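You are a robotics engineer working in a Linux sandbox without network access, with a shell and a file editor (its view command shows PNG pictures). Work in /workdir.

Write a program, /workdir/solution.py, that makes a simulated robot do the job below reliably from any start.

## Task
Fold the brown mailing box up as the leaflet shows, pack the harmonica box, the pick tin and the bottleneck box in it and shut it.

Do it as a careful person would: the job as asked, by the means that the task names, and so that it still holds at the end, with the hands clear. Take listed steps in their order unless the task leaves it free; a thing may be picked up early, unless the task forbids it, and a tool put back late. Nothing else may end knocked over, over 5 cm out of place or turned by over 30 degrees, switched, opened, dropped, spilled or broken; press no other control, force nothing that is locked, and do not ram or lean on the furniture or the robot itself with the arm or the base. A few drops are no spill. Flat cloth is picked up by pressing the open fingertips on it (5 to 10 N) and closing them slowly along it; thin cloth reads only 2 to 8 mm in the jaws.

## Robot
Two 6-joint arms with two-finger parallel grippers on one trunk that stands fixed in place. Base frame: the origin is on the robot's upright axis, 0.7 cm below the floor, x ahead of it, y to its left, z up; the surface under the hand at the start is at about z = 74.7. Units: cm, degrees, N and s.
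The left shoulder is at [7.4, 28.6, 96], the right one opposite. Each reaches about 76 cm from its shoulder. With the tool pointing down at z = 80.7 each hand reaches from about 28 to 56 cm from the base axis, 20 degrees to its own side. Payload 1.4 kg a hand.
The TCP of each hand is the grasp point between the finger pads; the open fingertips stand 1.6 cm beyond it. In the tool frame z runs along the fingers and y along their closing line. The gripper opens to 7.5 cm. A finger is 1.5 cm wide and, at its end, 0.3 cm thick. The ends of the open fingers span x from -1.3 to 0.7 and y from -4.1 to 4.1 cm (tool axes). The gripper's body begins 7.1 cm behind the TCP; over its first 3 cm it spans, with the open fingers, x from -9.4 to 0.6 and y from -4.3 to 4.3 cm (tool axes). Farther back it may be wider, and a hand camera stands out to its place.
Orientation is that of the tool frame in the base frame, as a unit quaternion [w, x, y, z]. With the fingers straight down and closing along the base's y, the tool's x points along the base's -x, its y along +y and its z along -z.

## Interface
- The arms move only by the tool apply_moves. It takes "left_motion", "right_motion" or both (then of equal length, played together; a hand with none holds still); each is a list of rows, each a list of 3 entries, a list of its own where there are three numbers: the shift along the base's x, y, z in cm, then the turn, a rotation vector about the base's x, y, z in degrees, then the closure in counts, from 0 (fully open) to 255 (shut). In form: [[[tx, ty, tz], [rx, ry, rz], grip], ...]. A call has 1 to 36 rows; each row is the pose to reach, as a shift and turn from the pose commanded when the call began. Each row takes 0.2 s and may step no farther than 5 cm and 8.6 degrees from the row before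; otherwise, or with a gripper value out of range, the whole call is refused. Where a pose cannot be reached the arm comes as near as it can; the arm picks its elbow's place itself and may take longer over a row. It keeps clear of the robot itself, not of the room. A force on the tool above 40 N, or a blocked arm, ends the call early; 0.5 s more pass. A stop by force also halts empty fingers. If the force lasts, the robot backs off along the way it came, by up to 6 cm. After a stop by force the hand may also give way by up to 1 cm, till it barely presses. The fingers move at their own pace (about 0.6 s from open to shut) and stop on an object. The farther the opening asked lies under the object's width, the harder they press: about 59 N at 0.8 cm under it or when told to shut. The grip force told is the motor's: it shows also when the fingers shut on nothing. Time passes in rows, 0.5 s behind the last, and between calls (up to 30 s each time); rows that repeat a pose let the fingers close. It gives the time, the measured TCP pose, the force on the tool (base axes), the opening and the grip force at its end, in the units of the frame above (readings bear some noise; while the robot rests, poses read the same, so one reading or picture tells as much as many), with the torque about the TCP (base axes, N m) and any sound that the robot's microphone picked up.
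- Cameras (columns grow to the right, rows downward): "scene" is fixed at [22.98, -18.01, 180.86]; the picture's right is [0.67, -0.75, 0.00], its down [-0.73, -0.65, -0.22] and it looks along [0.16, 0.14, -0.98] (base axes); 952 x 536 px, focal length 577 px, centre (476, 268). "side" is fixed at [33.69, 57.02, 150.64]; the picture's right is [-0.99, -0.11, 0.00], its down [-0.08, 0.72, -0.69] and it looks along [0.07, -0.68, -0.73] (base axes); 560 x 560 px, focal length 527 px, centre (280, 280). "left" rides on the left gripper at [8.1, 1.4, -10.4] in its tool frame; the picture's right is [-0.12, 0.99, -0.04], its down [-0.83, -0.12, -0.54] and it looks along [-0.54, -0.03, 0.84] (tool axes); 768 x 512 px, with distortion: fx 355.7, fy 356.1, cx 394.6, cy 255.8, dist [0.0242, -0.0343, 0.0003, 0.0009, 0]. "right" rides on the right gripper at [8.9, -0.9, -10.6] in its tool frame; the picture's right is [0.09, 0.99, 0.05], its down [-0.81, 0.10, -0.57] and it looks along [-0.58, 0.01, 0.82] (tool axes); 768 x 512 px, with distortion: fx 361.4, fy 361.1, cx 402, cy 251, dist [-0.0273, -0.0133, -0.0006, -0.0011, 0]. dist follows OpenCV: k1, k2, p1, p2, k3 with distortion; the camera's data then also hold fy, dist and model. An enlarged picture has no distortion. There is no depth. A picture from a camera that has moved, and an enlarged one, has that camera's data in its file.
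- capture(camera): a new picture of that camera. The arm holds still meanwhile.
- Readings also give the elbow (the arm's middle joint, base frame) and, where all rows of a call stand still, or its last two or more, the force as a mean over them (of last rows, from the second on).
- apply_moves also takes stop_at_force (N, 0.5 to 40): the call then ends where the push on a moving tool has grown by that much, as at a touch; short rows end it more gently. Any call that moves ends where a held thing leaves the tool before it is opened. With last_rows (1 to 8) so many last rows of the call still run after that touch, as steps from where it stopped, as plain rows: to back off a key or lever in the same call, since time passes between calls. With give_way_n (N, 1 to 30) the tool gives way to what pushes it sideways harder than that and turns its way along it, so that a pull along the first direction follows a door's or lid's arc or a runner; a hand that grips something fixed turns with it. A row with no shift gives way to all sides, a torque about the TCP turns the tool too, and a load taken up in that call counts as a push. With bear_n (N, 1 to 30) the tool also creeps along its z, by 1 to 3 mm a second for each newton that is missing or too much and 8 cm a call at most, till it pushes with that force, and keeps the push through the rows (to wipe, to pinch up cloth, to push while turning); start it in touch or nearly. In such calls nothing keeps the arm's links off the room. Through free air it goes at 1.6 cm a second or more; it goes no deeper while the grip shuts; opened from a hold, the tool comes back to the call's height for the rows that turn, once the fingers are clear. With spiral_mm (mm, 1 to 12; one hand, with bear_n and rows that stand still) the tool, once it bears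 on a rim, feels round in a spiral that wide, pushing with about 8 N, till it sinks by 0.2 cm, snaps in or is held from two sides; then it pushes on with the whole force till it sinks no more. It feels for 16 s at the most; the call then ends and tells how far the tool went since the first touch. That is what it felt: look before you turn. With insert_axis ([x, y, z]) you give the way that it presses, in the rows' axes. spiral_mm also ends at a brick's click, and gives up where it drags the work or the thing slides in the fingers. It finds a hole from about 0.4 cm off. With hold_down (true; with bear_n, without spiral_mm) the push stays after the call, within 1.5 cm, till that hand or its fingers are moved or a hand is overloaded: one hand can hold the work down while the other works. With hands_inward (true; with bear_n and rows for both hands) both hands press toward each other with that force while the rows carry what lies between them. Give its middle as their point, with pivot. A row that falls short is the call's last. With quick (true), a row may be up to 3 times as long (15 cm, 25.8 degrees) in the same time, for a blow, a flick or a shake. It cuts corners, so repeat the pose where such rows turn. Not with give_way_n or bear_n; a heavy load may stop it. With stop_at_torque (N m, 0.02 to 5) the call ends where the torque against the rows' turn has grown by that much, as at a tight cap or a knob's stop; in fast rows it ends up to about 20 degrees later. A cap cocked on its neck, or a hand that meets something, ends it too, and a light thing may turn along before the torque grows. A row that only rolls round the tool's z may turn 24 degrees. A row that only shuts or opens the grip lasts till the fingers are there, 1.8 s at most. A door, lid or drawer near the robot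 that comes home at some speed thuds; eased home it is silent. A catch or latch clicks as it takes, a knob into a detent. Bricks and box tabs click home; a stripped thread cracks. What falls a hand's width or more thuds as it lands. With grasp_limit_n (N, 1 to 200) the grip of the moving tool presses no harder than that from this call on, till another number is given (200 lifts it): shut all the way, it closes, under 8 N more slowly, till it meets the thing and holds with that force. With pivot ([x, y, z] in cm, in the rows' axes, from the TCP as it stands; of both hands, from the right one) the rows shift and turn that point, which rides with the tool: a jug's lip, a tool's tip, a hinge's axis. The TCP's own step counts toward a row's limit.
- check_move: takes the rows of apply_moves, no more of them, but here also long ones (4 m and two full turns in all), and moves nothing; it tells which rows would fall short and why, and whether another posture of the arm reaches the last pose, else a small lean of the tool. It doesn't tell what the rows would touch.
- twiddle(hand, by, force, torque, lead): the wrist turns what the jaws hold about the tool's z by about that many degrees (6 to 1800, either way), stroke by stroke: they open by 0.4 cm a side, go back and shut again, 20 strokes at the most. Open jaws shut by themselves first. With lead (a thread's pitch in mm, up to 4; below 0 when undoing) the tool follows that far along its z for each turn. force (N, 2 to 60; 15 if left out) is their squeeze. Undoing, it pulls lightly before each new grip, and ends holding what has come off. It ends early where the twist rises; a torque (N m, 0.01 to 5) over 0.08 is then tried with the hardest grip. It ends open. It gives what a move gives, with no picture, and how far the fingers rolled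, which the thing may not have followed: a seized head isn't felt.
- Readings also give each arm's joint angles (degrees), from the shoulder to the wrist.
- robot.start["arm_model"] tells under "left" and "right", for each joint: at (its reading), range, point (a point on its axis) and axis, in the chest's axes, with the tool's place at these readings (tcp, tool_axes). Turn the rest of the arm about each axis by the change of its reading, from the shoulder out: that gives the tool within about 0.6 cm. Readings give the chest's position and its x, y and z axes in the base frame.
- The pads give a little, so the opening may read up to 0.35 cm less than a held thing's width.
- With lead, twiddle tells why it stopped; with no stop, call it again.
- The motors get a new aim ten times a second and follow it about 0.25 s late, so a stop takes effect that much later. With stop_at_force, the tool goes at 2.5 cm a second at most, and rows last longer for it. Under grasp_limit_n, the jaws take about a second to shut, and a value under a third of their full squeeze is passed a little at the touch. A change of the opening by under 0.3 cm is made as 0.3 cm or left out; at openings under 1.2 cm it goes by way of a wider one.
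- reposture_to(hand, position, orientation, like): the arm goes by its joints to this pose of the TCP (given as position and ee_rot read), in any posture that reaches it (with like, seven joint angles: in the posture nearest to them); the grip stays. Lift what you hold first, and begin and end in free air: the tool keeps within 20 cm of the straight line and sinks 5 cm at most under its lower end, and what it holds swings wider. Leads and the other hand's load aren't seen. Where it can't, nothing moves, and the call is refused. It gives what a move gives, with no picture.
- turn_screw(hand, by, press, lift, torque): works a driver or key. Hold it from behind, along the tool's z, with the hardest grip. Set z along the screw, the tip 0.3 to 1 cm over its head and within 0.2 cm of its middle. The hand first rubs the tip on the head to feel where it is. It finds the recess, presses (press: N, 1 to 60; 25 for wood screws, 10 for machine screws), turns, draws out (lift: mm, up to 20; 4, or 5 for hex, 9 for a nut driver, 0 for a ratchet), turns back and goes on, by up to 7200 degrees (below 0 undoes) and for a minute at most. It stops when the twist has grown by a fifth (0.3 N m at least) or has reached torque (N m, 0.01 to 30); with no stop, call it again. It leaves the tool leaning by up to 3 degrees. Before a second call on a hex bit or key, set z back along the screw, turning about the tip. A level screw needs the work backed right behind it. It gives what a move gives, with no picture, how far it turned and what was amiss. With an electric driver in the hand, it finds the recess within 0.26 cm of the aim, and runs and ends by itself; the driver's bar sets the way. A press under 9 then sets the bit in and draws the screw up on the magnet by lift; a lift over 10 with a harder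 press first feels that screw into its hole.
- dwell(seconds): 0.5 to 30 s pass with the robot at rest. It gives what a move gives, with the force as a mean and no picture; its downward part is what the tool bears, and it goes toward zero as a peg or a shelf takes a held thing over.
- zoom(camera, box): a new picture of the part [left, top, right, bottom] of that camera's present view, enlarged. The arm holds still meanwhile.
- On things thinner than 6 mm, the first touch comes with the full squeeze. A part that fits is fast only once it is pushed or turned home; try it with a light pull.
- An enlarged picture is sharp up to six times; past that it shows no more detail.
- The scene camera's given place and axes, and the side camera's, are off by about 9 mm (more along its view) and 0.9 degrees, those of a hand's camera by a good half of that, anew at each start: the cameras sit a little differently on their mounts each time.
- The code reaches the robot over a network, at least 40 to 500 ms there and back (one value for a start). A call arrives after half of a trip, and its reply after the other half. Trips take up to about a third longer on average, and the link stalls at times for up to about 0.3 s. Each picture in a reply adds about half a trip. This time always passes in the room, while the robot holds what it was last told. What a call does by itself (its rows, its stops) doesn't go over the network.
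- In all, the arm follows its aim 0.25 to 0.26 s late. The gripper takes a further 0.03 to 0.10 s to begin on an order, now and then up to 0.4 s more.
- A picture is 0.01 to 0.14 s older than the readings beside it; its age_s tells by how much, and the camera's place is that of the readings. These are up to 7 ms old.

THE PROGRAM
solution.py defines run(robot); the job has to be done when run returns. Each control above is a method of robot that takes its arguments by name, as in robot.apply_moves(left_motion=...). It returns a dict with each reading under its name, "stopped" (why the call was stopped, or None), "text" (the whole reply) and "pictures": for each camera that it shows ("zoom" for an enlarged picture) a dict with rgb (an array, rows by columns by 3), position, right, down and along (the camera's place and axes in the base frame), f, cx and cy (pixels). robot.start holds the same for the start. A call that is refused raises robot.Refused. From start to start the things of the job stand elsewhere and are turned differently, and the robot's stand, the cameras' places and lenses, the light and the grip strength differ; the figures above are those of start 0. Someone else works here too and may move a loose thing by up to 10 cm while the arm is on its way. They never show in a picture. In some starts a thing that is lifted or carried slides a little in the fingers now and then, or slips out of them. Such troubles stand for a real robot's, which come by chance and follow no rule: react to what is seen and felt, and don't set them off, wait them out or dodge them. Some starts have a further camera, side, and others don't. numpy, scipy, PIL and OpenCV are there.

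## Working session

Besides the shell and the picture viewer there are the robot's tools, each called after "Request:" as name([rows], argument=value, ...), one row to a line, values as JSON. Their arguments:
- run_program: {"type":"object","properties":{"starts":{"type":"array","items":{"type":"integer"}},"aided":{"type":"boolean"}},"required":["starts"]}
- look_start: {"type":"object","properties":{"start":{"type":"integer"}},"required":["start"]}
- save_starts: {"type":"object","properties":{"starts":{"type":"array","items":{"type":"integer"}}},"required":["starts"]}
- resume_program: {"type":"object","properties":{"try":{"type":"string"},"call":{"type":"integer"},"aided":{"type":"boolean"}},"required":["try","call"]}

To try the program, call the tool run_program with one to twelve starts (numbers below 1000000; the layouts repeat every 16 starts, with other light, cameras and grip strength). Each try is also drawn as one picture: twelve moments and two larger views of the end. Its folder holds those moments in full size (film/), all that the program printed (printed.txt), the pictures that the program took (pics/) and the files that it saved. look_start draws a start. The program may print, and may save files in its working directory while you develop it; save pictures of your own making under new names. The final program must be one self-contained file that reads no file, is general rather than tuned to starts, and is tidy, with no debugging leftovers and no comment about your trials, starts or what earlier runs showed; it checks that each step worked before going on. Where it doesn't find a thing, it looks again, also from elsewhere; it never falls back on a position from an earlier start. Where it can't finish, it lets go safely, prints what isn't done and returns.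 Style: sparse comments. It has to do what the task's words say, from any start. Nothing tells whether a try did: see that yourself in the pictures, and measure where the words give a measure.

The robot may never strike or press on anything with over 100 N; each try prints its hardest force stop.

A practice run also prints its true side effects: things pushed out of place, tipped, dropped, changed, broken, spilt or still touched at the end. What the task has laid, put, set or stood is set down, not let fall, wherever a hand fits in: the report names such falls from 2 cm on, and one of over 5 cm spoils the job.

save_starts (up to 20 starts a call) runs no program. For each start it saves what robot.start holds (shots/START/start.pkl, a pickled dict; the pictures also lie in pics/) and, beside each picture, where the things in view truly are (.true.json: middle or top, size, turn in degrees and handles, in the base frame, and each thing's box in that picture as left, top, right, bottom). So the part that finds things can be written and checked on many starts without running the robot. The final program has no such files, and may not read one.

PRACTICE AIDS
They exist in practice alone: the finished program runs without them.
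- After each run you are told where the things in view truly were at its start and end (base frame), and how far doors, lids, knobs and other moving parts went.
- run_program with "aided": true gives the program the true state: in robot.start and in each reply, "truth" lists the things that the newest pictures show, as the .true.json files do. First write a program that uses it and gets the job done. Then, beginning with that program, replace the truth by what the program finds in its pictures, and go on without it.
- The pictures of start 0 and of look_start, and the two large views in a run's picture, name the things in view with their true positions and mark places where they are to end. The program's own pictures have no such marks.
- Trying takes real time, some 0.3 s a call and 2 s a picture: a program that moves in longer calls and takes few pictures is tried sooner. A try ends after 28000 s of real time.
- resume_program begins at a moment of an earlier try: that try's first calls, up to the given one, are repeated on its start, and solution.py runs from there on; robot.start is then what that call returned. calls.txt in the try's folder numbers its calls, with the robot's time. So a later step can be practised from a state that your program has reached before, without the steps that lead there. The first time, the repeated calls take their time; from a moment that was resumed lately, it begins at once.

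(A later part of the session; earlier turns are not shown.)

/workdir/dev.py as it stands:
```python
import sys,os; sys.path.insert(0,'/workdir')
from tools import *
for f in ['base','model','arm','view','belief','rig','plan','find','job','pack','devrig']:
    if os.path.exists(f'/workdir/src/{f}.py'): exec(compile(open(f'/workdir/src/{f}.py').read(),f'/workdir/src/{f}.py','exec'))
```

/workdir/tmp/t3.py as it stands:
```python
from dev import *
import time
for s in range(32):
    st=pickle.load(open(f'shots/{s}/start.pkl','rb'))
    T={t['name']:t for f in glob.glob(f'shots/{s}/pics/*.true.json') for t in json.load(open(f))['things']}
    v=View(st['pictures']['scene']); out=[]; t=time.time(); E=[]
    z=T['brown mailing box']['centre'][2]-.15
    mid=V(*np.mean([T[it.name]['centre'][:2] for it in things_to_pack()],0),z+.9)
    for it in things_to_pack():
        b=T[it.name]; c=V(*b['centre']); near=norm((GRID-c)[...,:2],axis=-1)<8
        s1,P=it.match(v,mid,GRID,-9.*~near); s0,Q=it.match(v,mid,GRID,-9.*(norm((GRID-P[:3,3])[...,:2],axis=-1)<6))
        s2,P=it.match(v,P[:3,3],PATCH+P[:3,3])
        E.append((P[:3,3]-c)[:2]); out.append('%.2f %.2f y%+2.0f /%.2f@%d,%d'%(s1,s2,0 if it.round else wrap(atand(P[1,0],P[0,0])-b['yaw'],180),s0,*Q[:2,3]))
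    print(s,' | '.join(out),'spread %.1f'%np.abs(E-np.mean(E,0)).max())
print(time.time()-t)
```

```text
truly, parts that move: brown mailing box right back ear turns from 90 (shut) to 0 (open) degrees: 0 at the start, -13.1 to 150.6 on the way, 89.8 at the end; brown mailing box right side turns from 90 (shut) to 0 (open) degrees: -0 at the start, -0 to 140.9 on the way, 89.6 at the end; brown mailing box back wall turns from 90 (shut) to 0 (open) degrees: -0 at the start, -2.9 to 90.5 on the way, 87.7 at the end; brown mailing box right lid wing turns from 90 (shut) to 0 (open) degrees: 0 at the start, 0 to 153.7 on the way, 91 at the end; brown mailing box right front ear turns from 90 (shut) to 0 (open) degrees: -0 at the start, -13.1 to 130.9 on the way, 89.6 at the end; brown mailing box lid turns from 90 (shut) to 0 (open) degrees: -0 at the start, -2.5 to 94.5 on the way, 94.5 at the end; brown mailing box lid flap turns from 90 (shut) to 0 (open) degrees: 0 at the start, 0 to 105.5 on the way, 85.3 at the end; brown mailing box front wall turns from 90 (shut) to 0 (open) degrees: -0 at the start, -0.1 to 93.4 on the way, 89.5 at the end

start 94: the program ran to its end; ended at 1112 s after 506 calls; force stops 0; side effects: none; picture: runs/095_start94/film.png
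truly, at the start (base frame, cm): brown mailing box middle [41.0, 12.0, 74.0], turned 137.0 degrees; harmonica box middle [60.7, -1.0, 76.1], turned 42.0 degrees; brown mailing box inside top [40.9, 11.9, 74.2], turned 137.0 degrees; pick tin middle [64.0, -6.7, 75.9], turned -154.0 degrees; bottleneck box middle [70.3, -10.8, 76.3], turned -91.0 degrees; brown mailing box left lid wing middle [32.5, -11.9, 74.0], turned to 0.0 degrees (shut 90.0, open 0.0); brown mailing box right back ear middle [24.9, 11.2, 74.0], turned to 0.0 degrees (shut 90.0, open 0.0); brown mailing box right side middle [32.9, 19.7, 74.0], turned to 0.0 degrees (shut 90.0, open 0.0); brown mailing box left back ear middle [41.1, -4.2, 74.0], turned to 0.0 degrees (shut 90.0, open 0.0); brown mailing box back wall middle [33.0, 3.5, 74.0], turned to -0.0 degrees (shut 90.0, open 0.0); brown mailing box lid middle [25.3, -4.6, 74.0], turned to -0.0 degrees (shut 90.0, open 0.0); brown mailing box lid flap middle [17.9, -12.4, 74.0], turned to -0.0 degrees (shut 90.0, open 0.0); brown mailing box right lid wing middle [17.6, 2.1, 74.0], turned to 0.0 degrees (shut 90.0, open 0.0); brown mailing box right front ear middle [41.0, 28.3, 74.0], turned to -0.0 degrees (shut 90.0, open 0.0); brown mailing box front wall middle [49.1, 20.5, 74.0], turned to -0.0 degrees (shut 90.0, open 0.0); brown mailing box left side middle [49.2, 4.3, 74.0], turned to -0.0 degrees (shut 90.0, open 0.0)
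truly, at the end (base frame, cm): brown mailing box middle [39.6, 9.1, 74.0], turned 175.0 degrees; harmonica box middle [39.2, 4.7, 75.5], turned -3.0 degrees; brown mailing box inside top [39.6, 8.9, 74.2], turned 175.0 degrees; pick tin middle [36.0, 11.8, 75.2], turned 170.0 degrees; bottleneck box middle [43.0, 11.2, 75.6], turned 175.0 degrees; teal band t-shirt middle [43.1, -50.0, 77.0], its own corners (two of the hem, then the upper outer ends) [[35.3, -51.2, 74.0], [42.4, -49.7, 74.0], [49.0, -59.3, 74.0], [37.0, -42.9, 74.0]], the middle of its top edge [51.7, -51.5, 74.4], 20% lying open
truly, parts that move: brown mailing box left lid wing turns from 90 (shut) to 0 (open) degrees: 0 at the start, 0 to 160 on the way, 94.4 at the end; brown mailing box right back ear turns from 90 (shut) to 0 (open) degrees: 0 at the start, -25 to 150.8 on the way, 89.6 at the end; brown mailing box right side turns from 90 (shut) to 0 (open) degrees: 0 at the start, 0 to 145.2 on the way, 89.6 at the end; brown mailing box left back ear turns from 90 (shut) to 0 (open) degrees: 0 at the start, -31.4 to 152.1 on the way, 89.8 at the end; brown mailing box back wall turns from 90 (shut) to 0 (open) degrees: -0 at the start, -2.4 to 90.5 on the way, 87.7 at the end; brown mailing box lid turns from 90 (shut) to 0 (open) degrees: -0 at the start, -1.8 to 94.5 on the way, 94.5 at the end; brown mailing box lid flap turns from 90 (shut) to 0 (open) degrees: -0 at the start, -0 to 106.1 on the way, 85.3 at the end; brown mailing box right lid wing turns from 90 (shut) to 0 (open) degrees: 0 at the start, 0 to 150.6 on the way, 89.3 at the end

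start 95: the program ran to its end; ended at 1041 s after 530 calls; force stops 0; side effects: none; picture: runs/095_start95/film.png
truly, at the start (base frame, cm): brown mailing box middle [28.7, 8.4, 74.3], turned 176.0 degrees; harmonica box middle [53.8, -2.1, 76.3], turned -169.0 degrees; brown mailing box inside top [28.7, 8.2, 74.4], turned 176.0 degrees; pick tin middle [56.7, -7.8, 76.2], turned -61.0 degrees; bottleneck box middle [57.7, -16.8, 76.6], turned 84.0 degrees; brown mailing box lid middle [27.1, -14.5, 74.3], turned to 0.0 degrees (shut 90.0, open 0.0); brown mailing box front wall middle [29.5, 20.1, 74.3], turned to -0.0 degrees (shut 90.0, open 0.0); brown mailing box left lid wing middle [37.2, -15.5, 74.3], turned to 0.0 degrees (shut 90.0, open 0.0); brown mailing box wall top middle [29.7, 23.0, 74.3], turned to -0.0 degrees (shut 90.0, open 0.0); brown mailing box lid flap middle [26.3, -25.2, 74.3], turned to 0.0 degrees (shut 90.0, open 0.0); brown mailing box inner wall middle [29.9, 25.8, 74.3], turned to 0.0 degrees (shut 90.0, open 0.0); brown mailing box left front ear middle [40.7, 19.3, 74.3], turned to -0.0 degrees (shut 90.0, open 0.0); brown mailing box left side middle [39.9, 7.6, 74.3], turned to 0.0 degrees (shut 90.0, open 0.0); brown mailing box back wall middle [27.9, -3.3, 74.3], turned to -0.0 degrees (shut 90.0, open 0.0); brown mailing box right lid wing middle [16.9, -14.1, 74.3], turned to 0.0 degrees (shut 90.0, open 0.0); brown mailing box right front ear middle [18.4, 20.9, 74.3], turned to -0.0 degrees (shut 90.0, open 0.0)
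truly, at the end (base frame, cm): brown mailing box middle [36.5, 2.6, 74.3], turned -175.0 degrees; harmonica box middle [31.9, 2.1, 75.7], turned -85.0 degrees; brown mailing box inside top [36.5, 2.5, 74.4], turned -175.0 degrees; pick tin middle [38.9, -1.4, 75.6], turned -115.0 degrees; bottleneck box middle [39.0, 6.0, 76.0], turned 95.0 degrees; teal band t-shirt middle [28.4, -49.9, 77.3], its own corners (two of the hem, then the upper outer ends) [[20.5, -50.4, 74.3], [27.7, -49.5, 74.3], [33.4, -59.7, 74.2], [22.9, -42.2, 74.2]], the middle of its top edge [36.8, -52.1, 74.6], 20% lying open; folded teal t-shirt middle [54.2, -58.8, 77.1]; folded teal t-shirt middle [53.6, -58.2, 75.1]
truly, parts that move: brown mailing box lid turns from 90 (shut) to 0 (open) degrees: 0 at the start, -1 to 94.5 on the way, 94.5 at the end; brown mailing box front wall turns from 90 (shut) to 0 (open) degrees: -0 at the start, -0 to 93.3 on the way, 89.5 at the end; brown mailing box left lid wing turns from 90 (shut) to 0 (open) degrees: 0 at the start, 0 to 161.6 on the way, 95.6 at the end; brown mailing box wall top turns from 90 (shut) to 0 (open) degrees: -0 at the start, -0 to 97.3 on the way, 80.3 at the end; brown mailing box lid flap turns from 90 (shut) to 0 (open) degrees: 0 at the start, 0 to 107.4 on the way, 85.3 at the end; brown mailing box inner wall turns from 90 (shut) to 0 (open) degrees: 0 at the start, 0 to 107.1 on the way, 98.9 at the end; brown mailing box left front ear turns from 90 (shut) to 0 (open) degrees: -0 at the start, -18.6 to 131.6 on the way, 89.6 at the end; brown mailing box left side turns from 90 (shut) to 0 (open) degrees: 0 at the start, 0 to 142.8 on the way, 89.6 at the end
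```

```bash
cd /workdir && ./an 095 2>&1 | cut -c1-200 | head -150
```

```text
== 095_start80
!! [255] lift_back row 8 (left hand): the held thing left the tool
MISHAP lift_back the box has slipped
[417] spot pick sc LOST
[511] shut: box 38.9 8.7 174 B=88 L=94 FL=85

== 095_start82
!! [475] pack harm row 4 (left hand): the held thing left the tool
[584] shut: ERR(-0.9 -0.2 +0.1 +0) B=88 L=94 FL=85

== 095_start83
!! [54] break_crease S- row 6 (left hand):  40 N 
MISHAP break_crease S- the left hand was stopped
!! [257] lift_front row 11 (left hand): the held thing left the tool
MISHAP lift_front the box has slipped
[345] change_hold: ERR(-0.6 -0.1 +0.3 -0) 
!! [539] pack harm row 5 (right hand): the held thing left the tool
[648] shut: ERR(-0.7 -0.4 +0.1 -0) B=88 L=94 FL=85

== 095_start85
!! [267] roll_front row 3 (left hand):  40 N 
[580] shut: ERR(-0.7 -0.8 -0.1 -1) B=88 L=94 FL=85

== 095_start86
[498] shut: B=88 L=94 FL=85

== 095_start87
MISHAP carry 38,16,179 the box is not as expected
[541] shut: ERR(-0.9 -0.1 +0.2 -0) B=88 L=94 FL=85

== 095_start89
!! [289] stand_up FL row 5 (right hand): the held thing left the tool
!! [290] stand_up FL row 1 (right hand): the held thing left the tool
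[501] shut: B=88 L=94 FL=85

== 095_start91
[518] shut: B=88 L=94 FL=85

== 095_start92
[519] shut: B=54 L=56 FL=30(44)
[526] shut: 
[552] shut: box 39.8 -11.1 -1 T=84 I=96 B=86 L=80(87) FL=89(77)
[559] shut: L=80(86) FL=89(77)
[585] shut: L=94 FL=85

== 095_start93
[477] spot harm sc+ri [ 64.5 -17.6  75.7] err [-0.   0.5  1. ] +1 TILT6
[480] spot harm ri+sc [ 65.5 -17.3  74.8] err [1.  0.8 0.1] +1 TILT6
!! [518] draw row 5 (right hand): the held thing left the tool
[544] spot pick sc+ri LOST
[578] shut: box 44.1 14.0 178 B=88 L=94 FL=85

== 095_start94
[477] shut: ERR(-0.7 -0.0 +0.1 -0) 
[502] shut: ERR(-0.7 -0.1 +0.1 -0) B=88 L=94 W+=89(84) FL=85

== 095_start95
!! [426] pack harm row 5 (left hand): the held thing left the tool
[526] shut: B=88 L=94 FL=85
```

```bash
cd /workdir && wc -l src/*.py && cat mk.py && cat an && cat t3.py
```

```text
   190 src/arm.py
   123 src/base.py
   100 src/belief.py
   128 src/devlib.py
   139 src/devrig.py
   261 src/find.py
   510 src/job.py
   164 src/model.py
   322 src/pack.py
   261 src/plan.py
   169 src/rig.py
   126 src/view.py
  2493 total
import sys,glob,os,re,py_compile
args=sys.argv[1:]; mark=None
if '-m' in args:
    i=args.index('-m'); mark=args[i+1]; del args[i:i+2]
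final='final' in args
s=''.join(open(f'/workdir/src/{p}.py').read() for p in ['base','model','arm','view','belief','rig','plan','find','job','pack']+['devrig']*(not final))
if mark:
    runs,name=mark.split(':'); ds=[sorted(glob.glob(f'/workdir/runs/{run}*'))[0] for run in runs.split(',')]
    s+='SAVED=%r\nSTAGE=%r\n'%([open(f'{d}/mark_{name}.txt').read() for d in ds],name)
    for d in ds: print(d,re.search(r'MARK %s (\d+)'%name,open(d+'/log.txt').read()).group(0))
for a in args*(not final): s+=open(a).read() if os.path.exists(a) else a+'\n'
open('/workdir/solution.py','w').write(s); py_compile.compile('/workdir/solution.py',doraise=True)
#!/bin/bash
for d in /workdir/runs/$1*; do echo "== ${d##*/}"; grep -h "MISHAP\|TROUBLE\|!!\|LOST\|TILT\|draw\|change_hold\|press_front\|shut:" $d/log.txt | grep -v "heard: click, click" | sed 's/the force on the tool passed its limit at//; s/; the commanded pose is now the measured one//; s/stopped in row/row/; s/^ *//' | cut -c1-${2:-110}; grep -ho "bc [A-Z+-]*:\|overbend [A-Z+-]*:\|stand_up [A-Z+-]*:\|\] [FB]E.:" $d/log.txt | sort | uniq -c | awk '$1>1' | tr -s ' ' | tr '\n' ';'; echo; done
"""moves in the base frame: wanted end, read"""
from u import *
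run=sys.argv[1]; a,b=int(sys.argv[2]),int(sys.argv[3])
f=open(rundir(run)+'/moves.pkl','rb')
x=None
for g in sorted(glob.glob(rundir(run)+'/i0*.pkl')):
    if int(g[-8:-4])<=a+5: d=pickle.load(open(g,'rb'))
t=d['truth'][d['item']]; print(d['item'],t['centre'],t['yaw'],t['foot_top_z'],t.get('size'))
part=Belief().part
while True:
    try: m=pickle.load(f)
    except EOFError: break
    if a<=m['n']<=b:
        e=d['x'][part[('left' if m['side']>0 else 'right')+' arm']]; P=Posture(m['side'],m['read']); T=nudged(m['read'],P.error_terms(m['rows'][-1][2])@e)
        zs=[r[0][2,3] for r in m['rows']]; k=int(np.argmin(zs))
        print(m['n'],m['tag'],len(m['rows']),'low',m['rows'][k][0][:3,3].round(1),'end',m['rows'][-1][0][:3,3].round(1),'is',T[:3,3].round(1),'z',T[:3,2].round(2),'y',T[:3,1].round(1),'F',np.round(m['Fm']),m['w'])
```

```bash
cd /workdir && cat src/base.py src/model.py src/arm.py
```

```text
"""Folds a card mailing box from its flat blank, packs three things into it and shuts it."""
import collections
import contextlib
import copy
import itertools
import re

import cv2
import numpy as np
from numpy.linalg import inv, norm
from scipy.fft import fft2, ifft2
from scipy.sparse.csgraph import dijkstra
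from scipy.spatial import KDTree
from scipy.spatial.distance import cdist
from scipy.spatial.transform import Rotation

EX, EY, EZ = np.eye(3)


class Trouble(Exception):
    """A step that can't be finished."""


class Mishap(Trouble):
    """A stroke that was cut short and may be tried again."""


def V(*values):
    return np.array(values, float)


def unit(v):
    return np.asarray(v, float) / np.linalg.norm(v, axis=-1, keepdims=True)


def dot(a, b):
    return (a * b).sum(-1)


def sind(a):
    return np.sin(np.radians(a))


def cosd(a):
    return np.cos(np.radians(a))


def heading(a):
    return V(cosd(a), sind(a))


def atand(y, x):
    return np.degrees(np.arctan2(y, x))


def wrap(a, period=360):
    return (a + period / 2) % period - period / 2


def from_rotvec(v):
    return Rotation.from_rotvec(np.radians(v)).as_matrix()


def rotvec(R):
    return np.degrees(Rotation.from_matrix(R).as_rotvec())


def rot(axis, degrees):
    return cv2.Rodrigues(unit(axis) * np.radians(degrees))[0]


def frame(z, x):
    z = unit(z)
    x = unit(np.asarray(x, float) - z * np.dot(x, z))
    return np.column_stack([x, np.cross(z, x), z])


def pose(p=(0, 0, 0), R=np.eye(3)):
    T = np.zeros(np.shape(R)[:-2] + (4, 4))
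    T[..., :3, :3], T[..., :3, 3], T[..., 3, 3] = R, p, 1
    return T


def split(T):
    return T[..., :3, 3], T[..., :3, :3]


def moved(T, points):
    return points @ np.swapaxes(T[..., :3, :3], -1, -2) + T[..., None, :3, 3]


def shifted(x=0.0, y=0.0, z=0.0):
    return pose((x, y, z))


def turned(axis, degrees):
    return pose(R=rot(axis, degrees))


def lying(x, y, z, yaw):
    return pose((x, y, z), rot(EZ, yaw))


def steps(first, last, step):
    return np.linspace(first, last, int(abs(last - first) / step + 1.99))


DOWN = frame(-EZ, -EX)


class Prism:
    """All that lies over the convex hull of some points, up to a height."""

    def __init__(self, points, top=0.0, within=0.001):
        hull = cv2.approxPolyDP(cv2.convexHull(np.float32(points)[:, :2].copy()), within, True)[:, 0].astype(float)
        self.normals = unit((np.roll(hull, -1, 0) - hull)[:, ::-1] * [1, -1])
        self.offsets, self.top = dot(self.normals, hull), top

    def beside(self, P):
        return np.max([P[..., 0] * a + P[..., 1] * b - c for (a, b), c in zip(self.normals, self.offsets)], 0)

    def distance(self, P):
        return np.hypot(np.maximum(self.beside(P), 0), np.maximum(P[..., 2] - self.top, 0))


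# ---------------------------------------------------------------- the blank
# Blank frame: origin under the middle of the floor, x across, y toward the lid, z up.

HALF_CARD = 0.15
STATE, PLACE = ['x', 'y', 'z', 'yaw', 'tip'], ['x', 'y', 'yaw']


class Panel:
    def __init__(self, name, parent, hinge, outward, outline):
        self.name, self.parent = name, parent
        self.hinge = V(*hinge, HALF_CARD)
        self.axis = np.cross(V(*outward, 0), EZ)
        poly = np.array(outline, float)
        self.outline = poly if cv2.contourArea(np.float32(poly), True) > 0 else poly[::-1]
        out, along = (poly - hinge) @ outward, (poly - hinge) @ self.axis[:2]
        self.reach = out.max()
        self.crease = pose(self.hinge + self.axis * along[out > self.reach - 0.01].mean(), frame(-EZ, -self.axis))
        self.beside = Prism(poly).beside

    def bent(self, angle):
        turn = rot(self.axis, angle)
        return pose(self.hinge - turn @ self.hinge, turn)


def mirrored(half):
    return half + [(-x, y) for x, y in half[::-1]]


def make_panels():
    panels = [
        Panel('floor', None, (0, 0), (1, 0), mirrored([(8.65, -9.15), (8.65, 9.15)])),
        Panel('front', 'floor', (0, -9.15), (0, -1), mirrored([(8.79, -9.15), (8.79, -14.27), (8.39, -14.27)])),
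        Panel('top', 'front', (0, -14.27), (0, -1), mirrored([(8.39, -14.27), (8.39, -14.92)])),
        Panel('inner', 'top', (0, -14.92), (0, -1),
              mirrored([(8.39, -14.92), (8.1, -19.8), (6.52, -19.8), (6.32, -20.1), (3.2, -20.1), (3.0, -19.8)])),
        Panel('back', 'floor', (0, 9.15), (0, 1), mirrored([(8.67, 9.15), (8.67, 14.27), (8.25, 14.27)])),
        Panel('lid', 'back', (0, 14.27), (0, 1), mirrored([(8.25, 14.27), (8.25, 31.56)])),
        Panel('flap', 'lid', (0, 31.56), (0, 1), mirrored([(7.72, 31.56), (6.5, 35.83)]))]
    for s, tag in ((1, '+'), (-1, '-')):
        def on_side(points):
            return [(s * x, y) for x, y in points]
        panels += [
            Panel('side' + tag, 'floor', (s * 8.65, 0), (s, 0),
                  on_side([(8.65, -8.85), (13.76, -8.85), (13.76, 8.85), (8.65, 8.85)])),
            Panel('front ear' + tag, 'side' + tag, (0, -8.85), (0, -1),
                  on_side([(8.98, -8.85), (13.6, -8.85), (13.6, -12.8), (12.6, -14.77), (8.98, -14.77)])),
            Panel('back ear' + tag, 'side' + tag, (0, 8.85), (0, 1),
                  on_side([(8.98, 8.85), (13.6, 8.85), (13.6, 12.65), (12.6, 14.65), (8.98, 14.65)])),
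            Panel('wing' + tag, 'lid', (s * 8.25, 0), (s, 0),
                  on_side([(8.25, 14.89), (9.05, 15.05), (9.9, 15.63), (10.78, 16.62), (11.68, 17.95),
                           (12.5, 19.57), (12.5, 29.2), (8.25, 30.94)]))]
    return {p.name: p for p in panels}


PANELS = make_panels()
NAMES = list(PANELS)
KEYS = STATE + NAMES[1:]


def lineage(name):
    return [] if name == 'floor' else [name] + lineage(PANELS[name].parent)


def make_edge_samples(spacing=0.6):
    """Points on the panels' borders: panel, place, outward direction, and the crease they lie on (0: a cut edge)."""
    rows = []
    slots = [np.array([(a, -8.71), (a, -8.22), (a + 3.66, -8.22), (a + 3.66, -8.71)]) for a in (-6.6, 2.94)]
    for i, panel in enumerate(PANELS.values()):
        joined = [p for p in PANELS.values() if p.parent and panel.name in (p.name, p.parent)]
        for poly in [panel.outline] + (slots if i == 0 else []):
            for a, b in zip(poly, np.roll(poly, -1, 0)):
                length = np.linalg.norm(b - a)
                if length < 0.6:
                    continue
                t = (b - a) / length
                crease = [NAMES.index(p.name) for p in joined
                          if max(abs(np.cross(p.axis, V(*e, 0) - p.hinge)[2]) for e in (a, b)) < 0.02]
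                n = max(1, round(length / spacing))
                rows += [(i, *(a + (b - a) * (k + 0.5) / n), t[1], -t[0], max(crease + [0])) for k in range(n)]
    rows = np.array(rows)
    flat = np.zeros((len(rows), 1))
    return (rows[:, 0].astype(int), np.hstack([rows[:, 1:3], flat + HALF_CARD]),
            np.hstack([rows[:, 3:5], flat]), rows[:, 5].astype(int))


EDGE_PANEL, EDGE_POINT, EDGE_OUT, EDGE_CREASE = make_edge_samples()
MOVED_BY = np.array([[h in lineage(n) for h in NAMES[1:]] for n in NAMES])


class Box(dict):
    """The blank's place on the table, how far it is tipped over its back crease, and the angle of each crease."""

    def __init__(self, *args, **values):
        super().__init__({k: 0.0 for k in KEYS})
        self.update(*args, **values)

    def but(self, changes):
        return Box({**self, **changes})

    @property
    def T(self):
        return pose((self['x'], self['y'], self['z']), rot(EZ, self['yaw']))

    def at(self, x, y, z):
        return (self.T @ V(x, y, z, 1))[:3]

    def frames(self, T=None):
        """Where each panel's part of the flat blank has gone."""
        out = {'floor': (self.T if T is None else T) @ PANELS['back'].bent(-self['tip'])}
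        for name in NAMES[1:]:
            out[name] = out[PANELS[name].parent] @ PANELS[name].bent(self[name])
        return out

    def crease(self, name):
        """In the blank's frame: x along the crease, y outward and z downward as seen from the panel it hangs on."""
        return self.frames(np.eye(4))[PANELS[name].parent] @ PANELS[name].crease

    def outline(self):
        """Points on the panels' borders, in the blank's frame."""
        return moved(np.array(list(self.frames(np.eye(4)).values()))[EDGE_PANEL], EDGE_POINT[:, None])[EDGE_CREASE <= EDGE_PANEL, 0][::3]

    def edges(self, eye, flat_creases=False):
        """The border samples that show from `eye`: index, place, direction, outward direction, face normal."""
        frames = self.frames()
        ts, Rs = split(np.array(list(frames.values()))[EDGE_PANEL])
        P = np.einsum('nij,nj->ni', Rs, EDGE_POINT) + ts
        out = np.einsum('nij,nj->ni', Rs, EDGE_OUT)
        facing = np.sign(((eye - P) * Rs[:, :, 2]).sum(1))
        face = Rs[:, :, 2] * facing[:, None]
        bend = np.array([0.0] + [self[n] for n in NAMES[1:]])[EDGE_CREASE] * facing
        P = P + HALF_CARD * (face - out * np.tan(np.radians(np.clip(bend, 0, 130)) / 2)[:, None])
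        shows = (EDGE_CREASE == 0) | (np.abs(bend) > 35) | (EDGE_CREASE == EDGE_PANEL) & flat_creases
        for i, name in enumerate(NAMES):
            t, R = split(frames[name])
            a, b = (P - t) @ R - V(0, 0, HALF_CARD), (eye - t) @ R - V(0, 0, HALF_CARD)
            for level in (HALF_CARD - 0.02, 0.02 - HALF_CARD):
                u = (level - a[:, 2]) / (b[2] - a[:, 2] + 1e-9)
                hit = a[:, :2] + u[:, None] * (b - a)[:, :2]
                inside = PANELS[name].beside(hit) < 0.05
                shows &= ~(inside & (u * np.linalg.norm(b - a, axis=1) > 0.1) & (u < 1) & (EDGE_PANEL != i))
        k = np.flatnonzero(shows)
        return k, P[k], np.cross(Rs[k, :, 2], out[k]), out[k], face[k]

    def jacobian(self, k, P):
        J = np.zeros((len(P), 3, len(KEYS)))
        J[:, :, :3] = np.eye(3)
        J[:, :, 3] = np.radians(np.cross(EZ, P - self.at(0, 0, 0)))
        J[:, :, 4] = np.radians(np.cross(-self.T[:3, 0], P - self.at(*PANELS['back'].hinge)))
        frames = self.frames()
        for j, name in enumerate(NAMES[1:]):
            t, R = split(frames[name])
            m = MOVED_BY[EDGE_PANEL[k], j]
            J[m, :, len(STATE) + j] = np.radians(np.cross(R @ PANELS[name].axis, P[m] - t - R @ PANELS[name].hinge))
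        return J

    def distances(self, P, T=None):
        """About how far points are from each panel."""
        out = {}
        for name, F in self.frames(T).items():
            p = (P - F[:3, 3]) @ F[:3, :3]
            out[name] = np.hypot(np.maximum(PANELS[name].beside(p), 0), p[..., 2] - HALF_CARD) - HALF_CARD
        return out


# ---------------------------------------------------------------- the arms
# A hand's place is always that of the middle between its fingertips.

TIP = V(-0.25, 0, 1.6)
WRIST = V(-4.4, 0, -16.67) - TIP
UPPER_ARM, FOREARM, WRIST_LINK, ELBOW_KINK = 26.4, 25.23, 7.4, 13.76
FULL_OPENING = 7.5
JOINT_STIFFNESS = V(80, 80, 80, 10, 10, 10)
NO_PUSH = np.zeros(6)


def force(f, lever=(0, 0, 0)):
    return np.r_[f, np.cross(lever, f)]


def nudged(T, shift):
    return pose(T[:3, 3] + shift[3:], from_rotvec(shift[:3]) @ T[:3, :3])


def between(T, goal):
    return np.r_[rotvec((goal @ inv(T))[:3, :3]), (goal - T)[:3, 3]]


def hand_pose(side, q):
    q = np.moveaxis(q, -1, 0)[..., None]
    out, n = EX * cosd(q[0]) + EY * sind(q[0]), EY * cosd(q[0]) - EX * sind(q[0])
    upper, fore, d = (out * sind(a) + EZ * cosd(a) for a in (q[1], q[1] + q[2] - ELBOW_KINK, q[1] + q[2] + q[3]))
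    z, x0 = d * cosd(q[4]) - n * sind(q[4]), np.cross(n, d)
    x = x0 * cosd(q[5]) + np.cross(z, x0) * sind(q[5])
    R = np.stack([x, np.cross(z, x), z], -1)
    return pose(V(6, 30 * side, 96) + 2 * out + UPPER_ARM * upper + FOREARM * fore + WRIST_LINK * d - R @ WRIST, R)


class Posture:
    """The joints of an arm whose hand has the pose `T`, which may be a stack of poses."""

    def __init__(self, side, T):
        root, (tip, R) = V(6, 30 * side, 96), split(T)
        wrist, z = tip + R @ WRIST, R[..., 2]
        out = unit((wrist - root) * [1, 1, 0])
        n = np.cross(EZ, out)
        d = unit(z - n * dot(z, n)[..., None])
        shoulder, knuckle = root + 2 * out, wrist - WRIST_LINK * d
        r, h = dot(knuckle - shoulder, out), (knuckle - shoulder)[..., 2]
        self.stretch = np.hypot(r, h)
        c = np.clip((self.stretch ** 2 - UPPER_ARM ** 2 - FOREARM ** 2) / (2 * UPPER_ARM * FOREARM), -1, 1)
        q2 = atand(r, h) - atand(FOREARM * np.sqrt(1 - c * c), UPPER_ARM + FOREARM * c)
        q3 = np.degrees(np.arccos(c)) + ELBOW_KINK
        q4 = wrap(atand(dot(d, out), d[..., 2]) - q2 - q3)
        q5 = -np.degrees(np.arcsin(dot(z, n)))
        x0 = np.cross(n, d)
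        q6 = atand(dot(np.cross(x0, R[..., 0]), z), dot(x0, R[..., 0]))
        self.q = np.stack([atand(out[..., 1], out[..., 0]), q2, q3, q4, q5, q6], -1)
        elbow = shoulder + UPPER_ARM * (out * sind(q2)[..., None] + EZ * cosd(q2)[..., None])
        self.side, self.T, self.tip, self.R, self.down = side, T, tip, R, d
        self.points, self.axes = [root, shoulder, elbow, knuckle, wrist, wrist], [EZ, n, n, n, x0, z]

    def margin(self, zeros=0):
        """Degrees left to the nearest end of a joint."""
        q = np.abs(self.q - zeros)
        return np.min([(50.6 - self.stretch) * 5, 170 - q[..., 2], 87 - q[..., 3], 84 - q[..., 4], 117 - q[..., 5]], 0)

    def links(self):
        """The arm above the hand as (end, end, radius)."""
        _, shoulder, elbow, knuckle, wrist, _ = self.points
        return [(shoulder, elbow, 4.5), (elbow, knuckle, 4.0), (knuckle, wrist, 3.8), (wrist, wrist - 7 * self.axes[4], 3.4)]

    def joint_effects(self):
        return np.array([np.r_[a, np.radians(np.cross(a, self.tip - p))] for a, p in zip(self.axes, self.points)]).T

    def torques(self, push):
        """The joints' torques for a push, given as force (N) and moment (N cm) about the fingertips."""
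        return np.stack([dot(a, np.cross(self.tip - p, push[:3]) + push[3:]) for a, p in zip(self.axes, self.points)], -1) / 100

    def pushing(self, push):
        """The pose to ask for so that the soft joints give that push at this one."""
        return hand_pose(self.side, self.q + np.degrees(self.torques(push) / JOINT_STIFFNESS))

    def error_terms(self, push=NO_PUSH):
        """How the hand's true place depends on the joints' zeros, their sag, their play and the arm's seat."""
        _, shoulder, elbow, knuckle, wrist, _ = self.points
        masses = [(1.3, (shoulder + elbow) / 2), (0.9, (elbow + knuckle) / 2),
                  (0.45, knuckle + 5 * self.down - 5 * self.axes[4]), (0.35, wrist + 3 * self.axes[5]),
                  (0.7, self.tip + self.R @ V(-3.95, 0, -9.1))]
        load = V(0, *[0.098 * sum(m * (c - self.points[j]) for m, c in masses[j - 1:]) @ np.cross(self.axes[j], EZ)
                      for j in range(1, 6)]) - self.torques(push)
        J = self.joint_effects()
        return np.hstack([J, (J * load)[:, 1:5], (J * np.tanh(load / V(1, 1, 1, 0.1, 0.05, 1)))[:, 3:5], np.eye(6)])


ARM_ERROR = np.r_[np.zeros(6), 0.03, 0.04, 0.25, 0.25, 0.22, 0.05, np.zeros(6)]
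ARM_DOUBT = np.r_[0.6, 0.8, 0.6, 2.0, 1.8, 1.8, 0.03, 0.04, 0.1, 0.1, 0.08, 0.05, [0.15] * 3, [0.15] * 3]
JOINT_SCATTER = V(0.14, 0.04, 0.07, 0.12, 0.12, 0.25)


def block(xs, ys, zs):
    return list(itertools.product(xs, ys, zs))


def hand_pieces(opening, camera):
    """The hand as convex pieces, in tool axes from the fingertips: four of the fingers, then body and camera."""
    pieces = []
    for s in (1, -1):
        def ys(thickness):
            return s * opening / 2, s * (opening / 2 + thickness)
        middle = block((-5.0, 0.75), ys(1.5), [-4.9])
        pieces += [block((-0.55, 0.55), ys(0.25), [0]) + middle,
                   middle + block([-9.15], ys(2.2), [-6.3]) + block((-9.15, 0.85), ys(2.5), [-8.2])]
    wide = max(4.3, opening / 2 + 2.5)
    pieces += [block((-9.15, 0.85), (-wide, wide), (-8.0, -10.8)), block((-9.0, -1.2), (-3, 3), (-10.8, -16)),
               np.array(block((-1.5, 1.5), (-1.3, 1.3), (-1.6, 1.4))) + camera + V(0.5, 0, -0.6),
               np.array(block((-9.5, 0), (-0.7, 0.7), (-1.2, 0))) + camera]
    return [np.array(p, float) for p in pieces]


def hand_balls(opening, camera):
    """The hand as balls (x, y, z, radius), which are the more generous the farther they are from the fingertips."""
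    balls = []
    for depth in (0.25, 0.9, 1.6, 2.4, 3.3, 4.4, 5.7, 7.2):
        r = np.interp(depth, [0, 4.9, 8.2], [0.13, 0.75, 1.25])
        xs = np.linspace(np.interp(depth, [0, 4.9, 6.3], [-0.55, -5.0, -9.15]) + r, 0.65 - r, 3 + (depth > 5))
        balls += [(*c, r) for c in block(xs, (-opening / 2 - r, opening / 2 + r), [-depth])]
    wide = max(4.3, opening / 2 + 2.5) - 1.5
    balls += [(*c, 1.6) for c in block((-7.7, -4.2, -0.7), np.linspace(-wide, wide, 4), [-9.4])]
    balls += [(-5, 0, -13, 3.7), (*(camera + V(0.5, 0, -0.7)), 1.9)] + [(*(camera - V(x, 0, 0.6)), 0.9) for x in (2.5, 5)]
    balls = np.array(balls)
    balls[:, 3] += 0.06 * norm(balls[:, :3] * [1, 0, 1], axis=1)
    return balls


class Arm:
    holding = None

    def __init__(self, name, start):
        self.name, self.side = name, 1 if name == 'left' else -1
        self.error = ARM_ERROR
        self.read(start)
        self.wanted = self.sent = self.reading
        self.wanted_opening, self.push, self.astray = self.opening, NO_PUSH, False
        self.camera = (inv(self.reading) @ V(*start['pictures'][name]['position'], 1))[:3]

    def read(self, reply):
        w, x, y, z = reply[self.name + '_ee_rot']
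        self.reading = pose(reply[self.name + '_position'], Rotation.from_quat([x, y, z, w]).as_matrix()) @ pose(TIP)
        self.force = V(*reply.get(self.name + '_mean force', reply[self.name + '_contact_force']))
        self.opening = reply[self.name + '_grip_width']

    def shift(self, T, push):
        return Posture(self.side, T).error_terms(push) @ self.error

    def truly(self, T):
        return nudged(T, self.shift(T, self.push))

    def as_read(self, T, push):
        return nudged(T, -self.shift(nudged(T, -self.shift(T, push)), push))

    @property
    def pose(self):
        return self.truly(self.reading)

    @property
    def tip(self):
        return self.pose[:3, 3]

    @property
    def aim(self):
        return self.truly(self.wanted)

    @property
    def empty(self):
        return self.opening < 0.08

    def bulk(self, posture):
        """The whole arm as a few large balls: their middles and radii."""
        hand = np.array([(0, 0, -1, 1.5), (-2, 0, -5, 3.5), (-4, 0, -10, 5), (*self.camera, 2)])
        links = [(a + (b - a) * u, r) for (a, b, r), n in zip(posture.links(), (3, 5, 1, 2)) for u in np.linspace(1, 0, n, False)]
        middles = np.concatenate([moved(posture.T, hand[:, :3]), np.stack([c for c, _ in links], -2)], -2)
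        return middles, np.r_[hand[:, 3], [r for _, r in links]]

    def ease(self, T):
        """How well poses keep from the joints' ends, the robot's shelf and its shoulders: 1 is ample, 0 is not at all."""
        posture = Posture(self.side, T)
        hand = moved(T, np.array([(-1.9, 0, -2.7), (-3.8, 0, -7.2), self.camera]))
        P = np.concatenate([hand, np.stack(posture.points[3:5], -2)], -2)
        shelf = norm(np.maximum(np.abs(P - V(0, 0, 81.7)) - V(14, 41, 0.8), 0), axis=-1)
        seats = norm(np.maximum(np.abs(np.abs(P) - V(6, 30, 91.4)) - V(0, 0, 6.4), 0), axis=-1) - 3.5
        body = (np.minimum(shelf, seats) - V(8.4, 10.5, 5.8, 9, 7)).min(-1)
        return np.minimum((posture.margin(self.error[:6]) - 2) / 10, body / 3)
```

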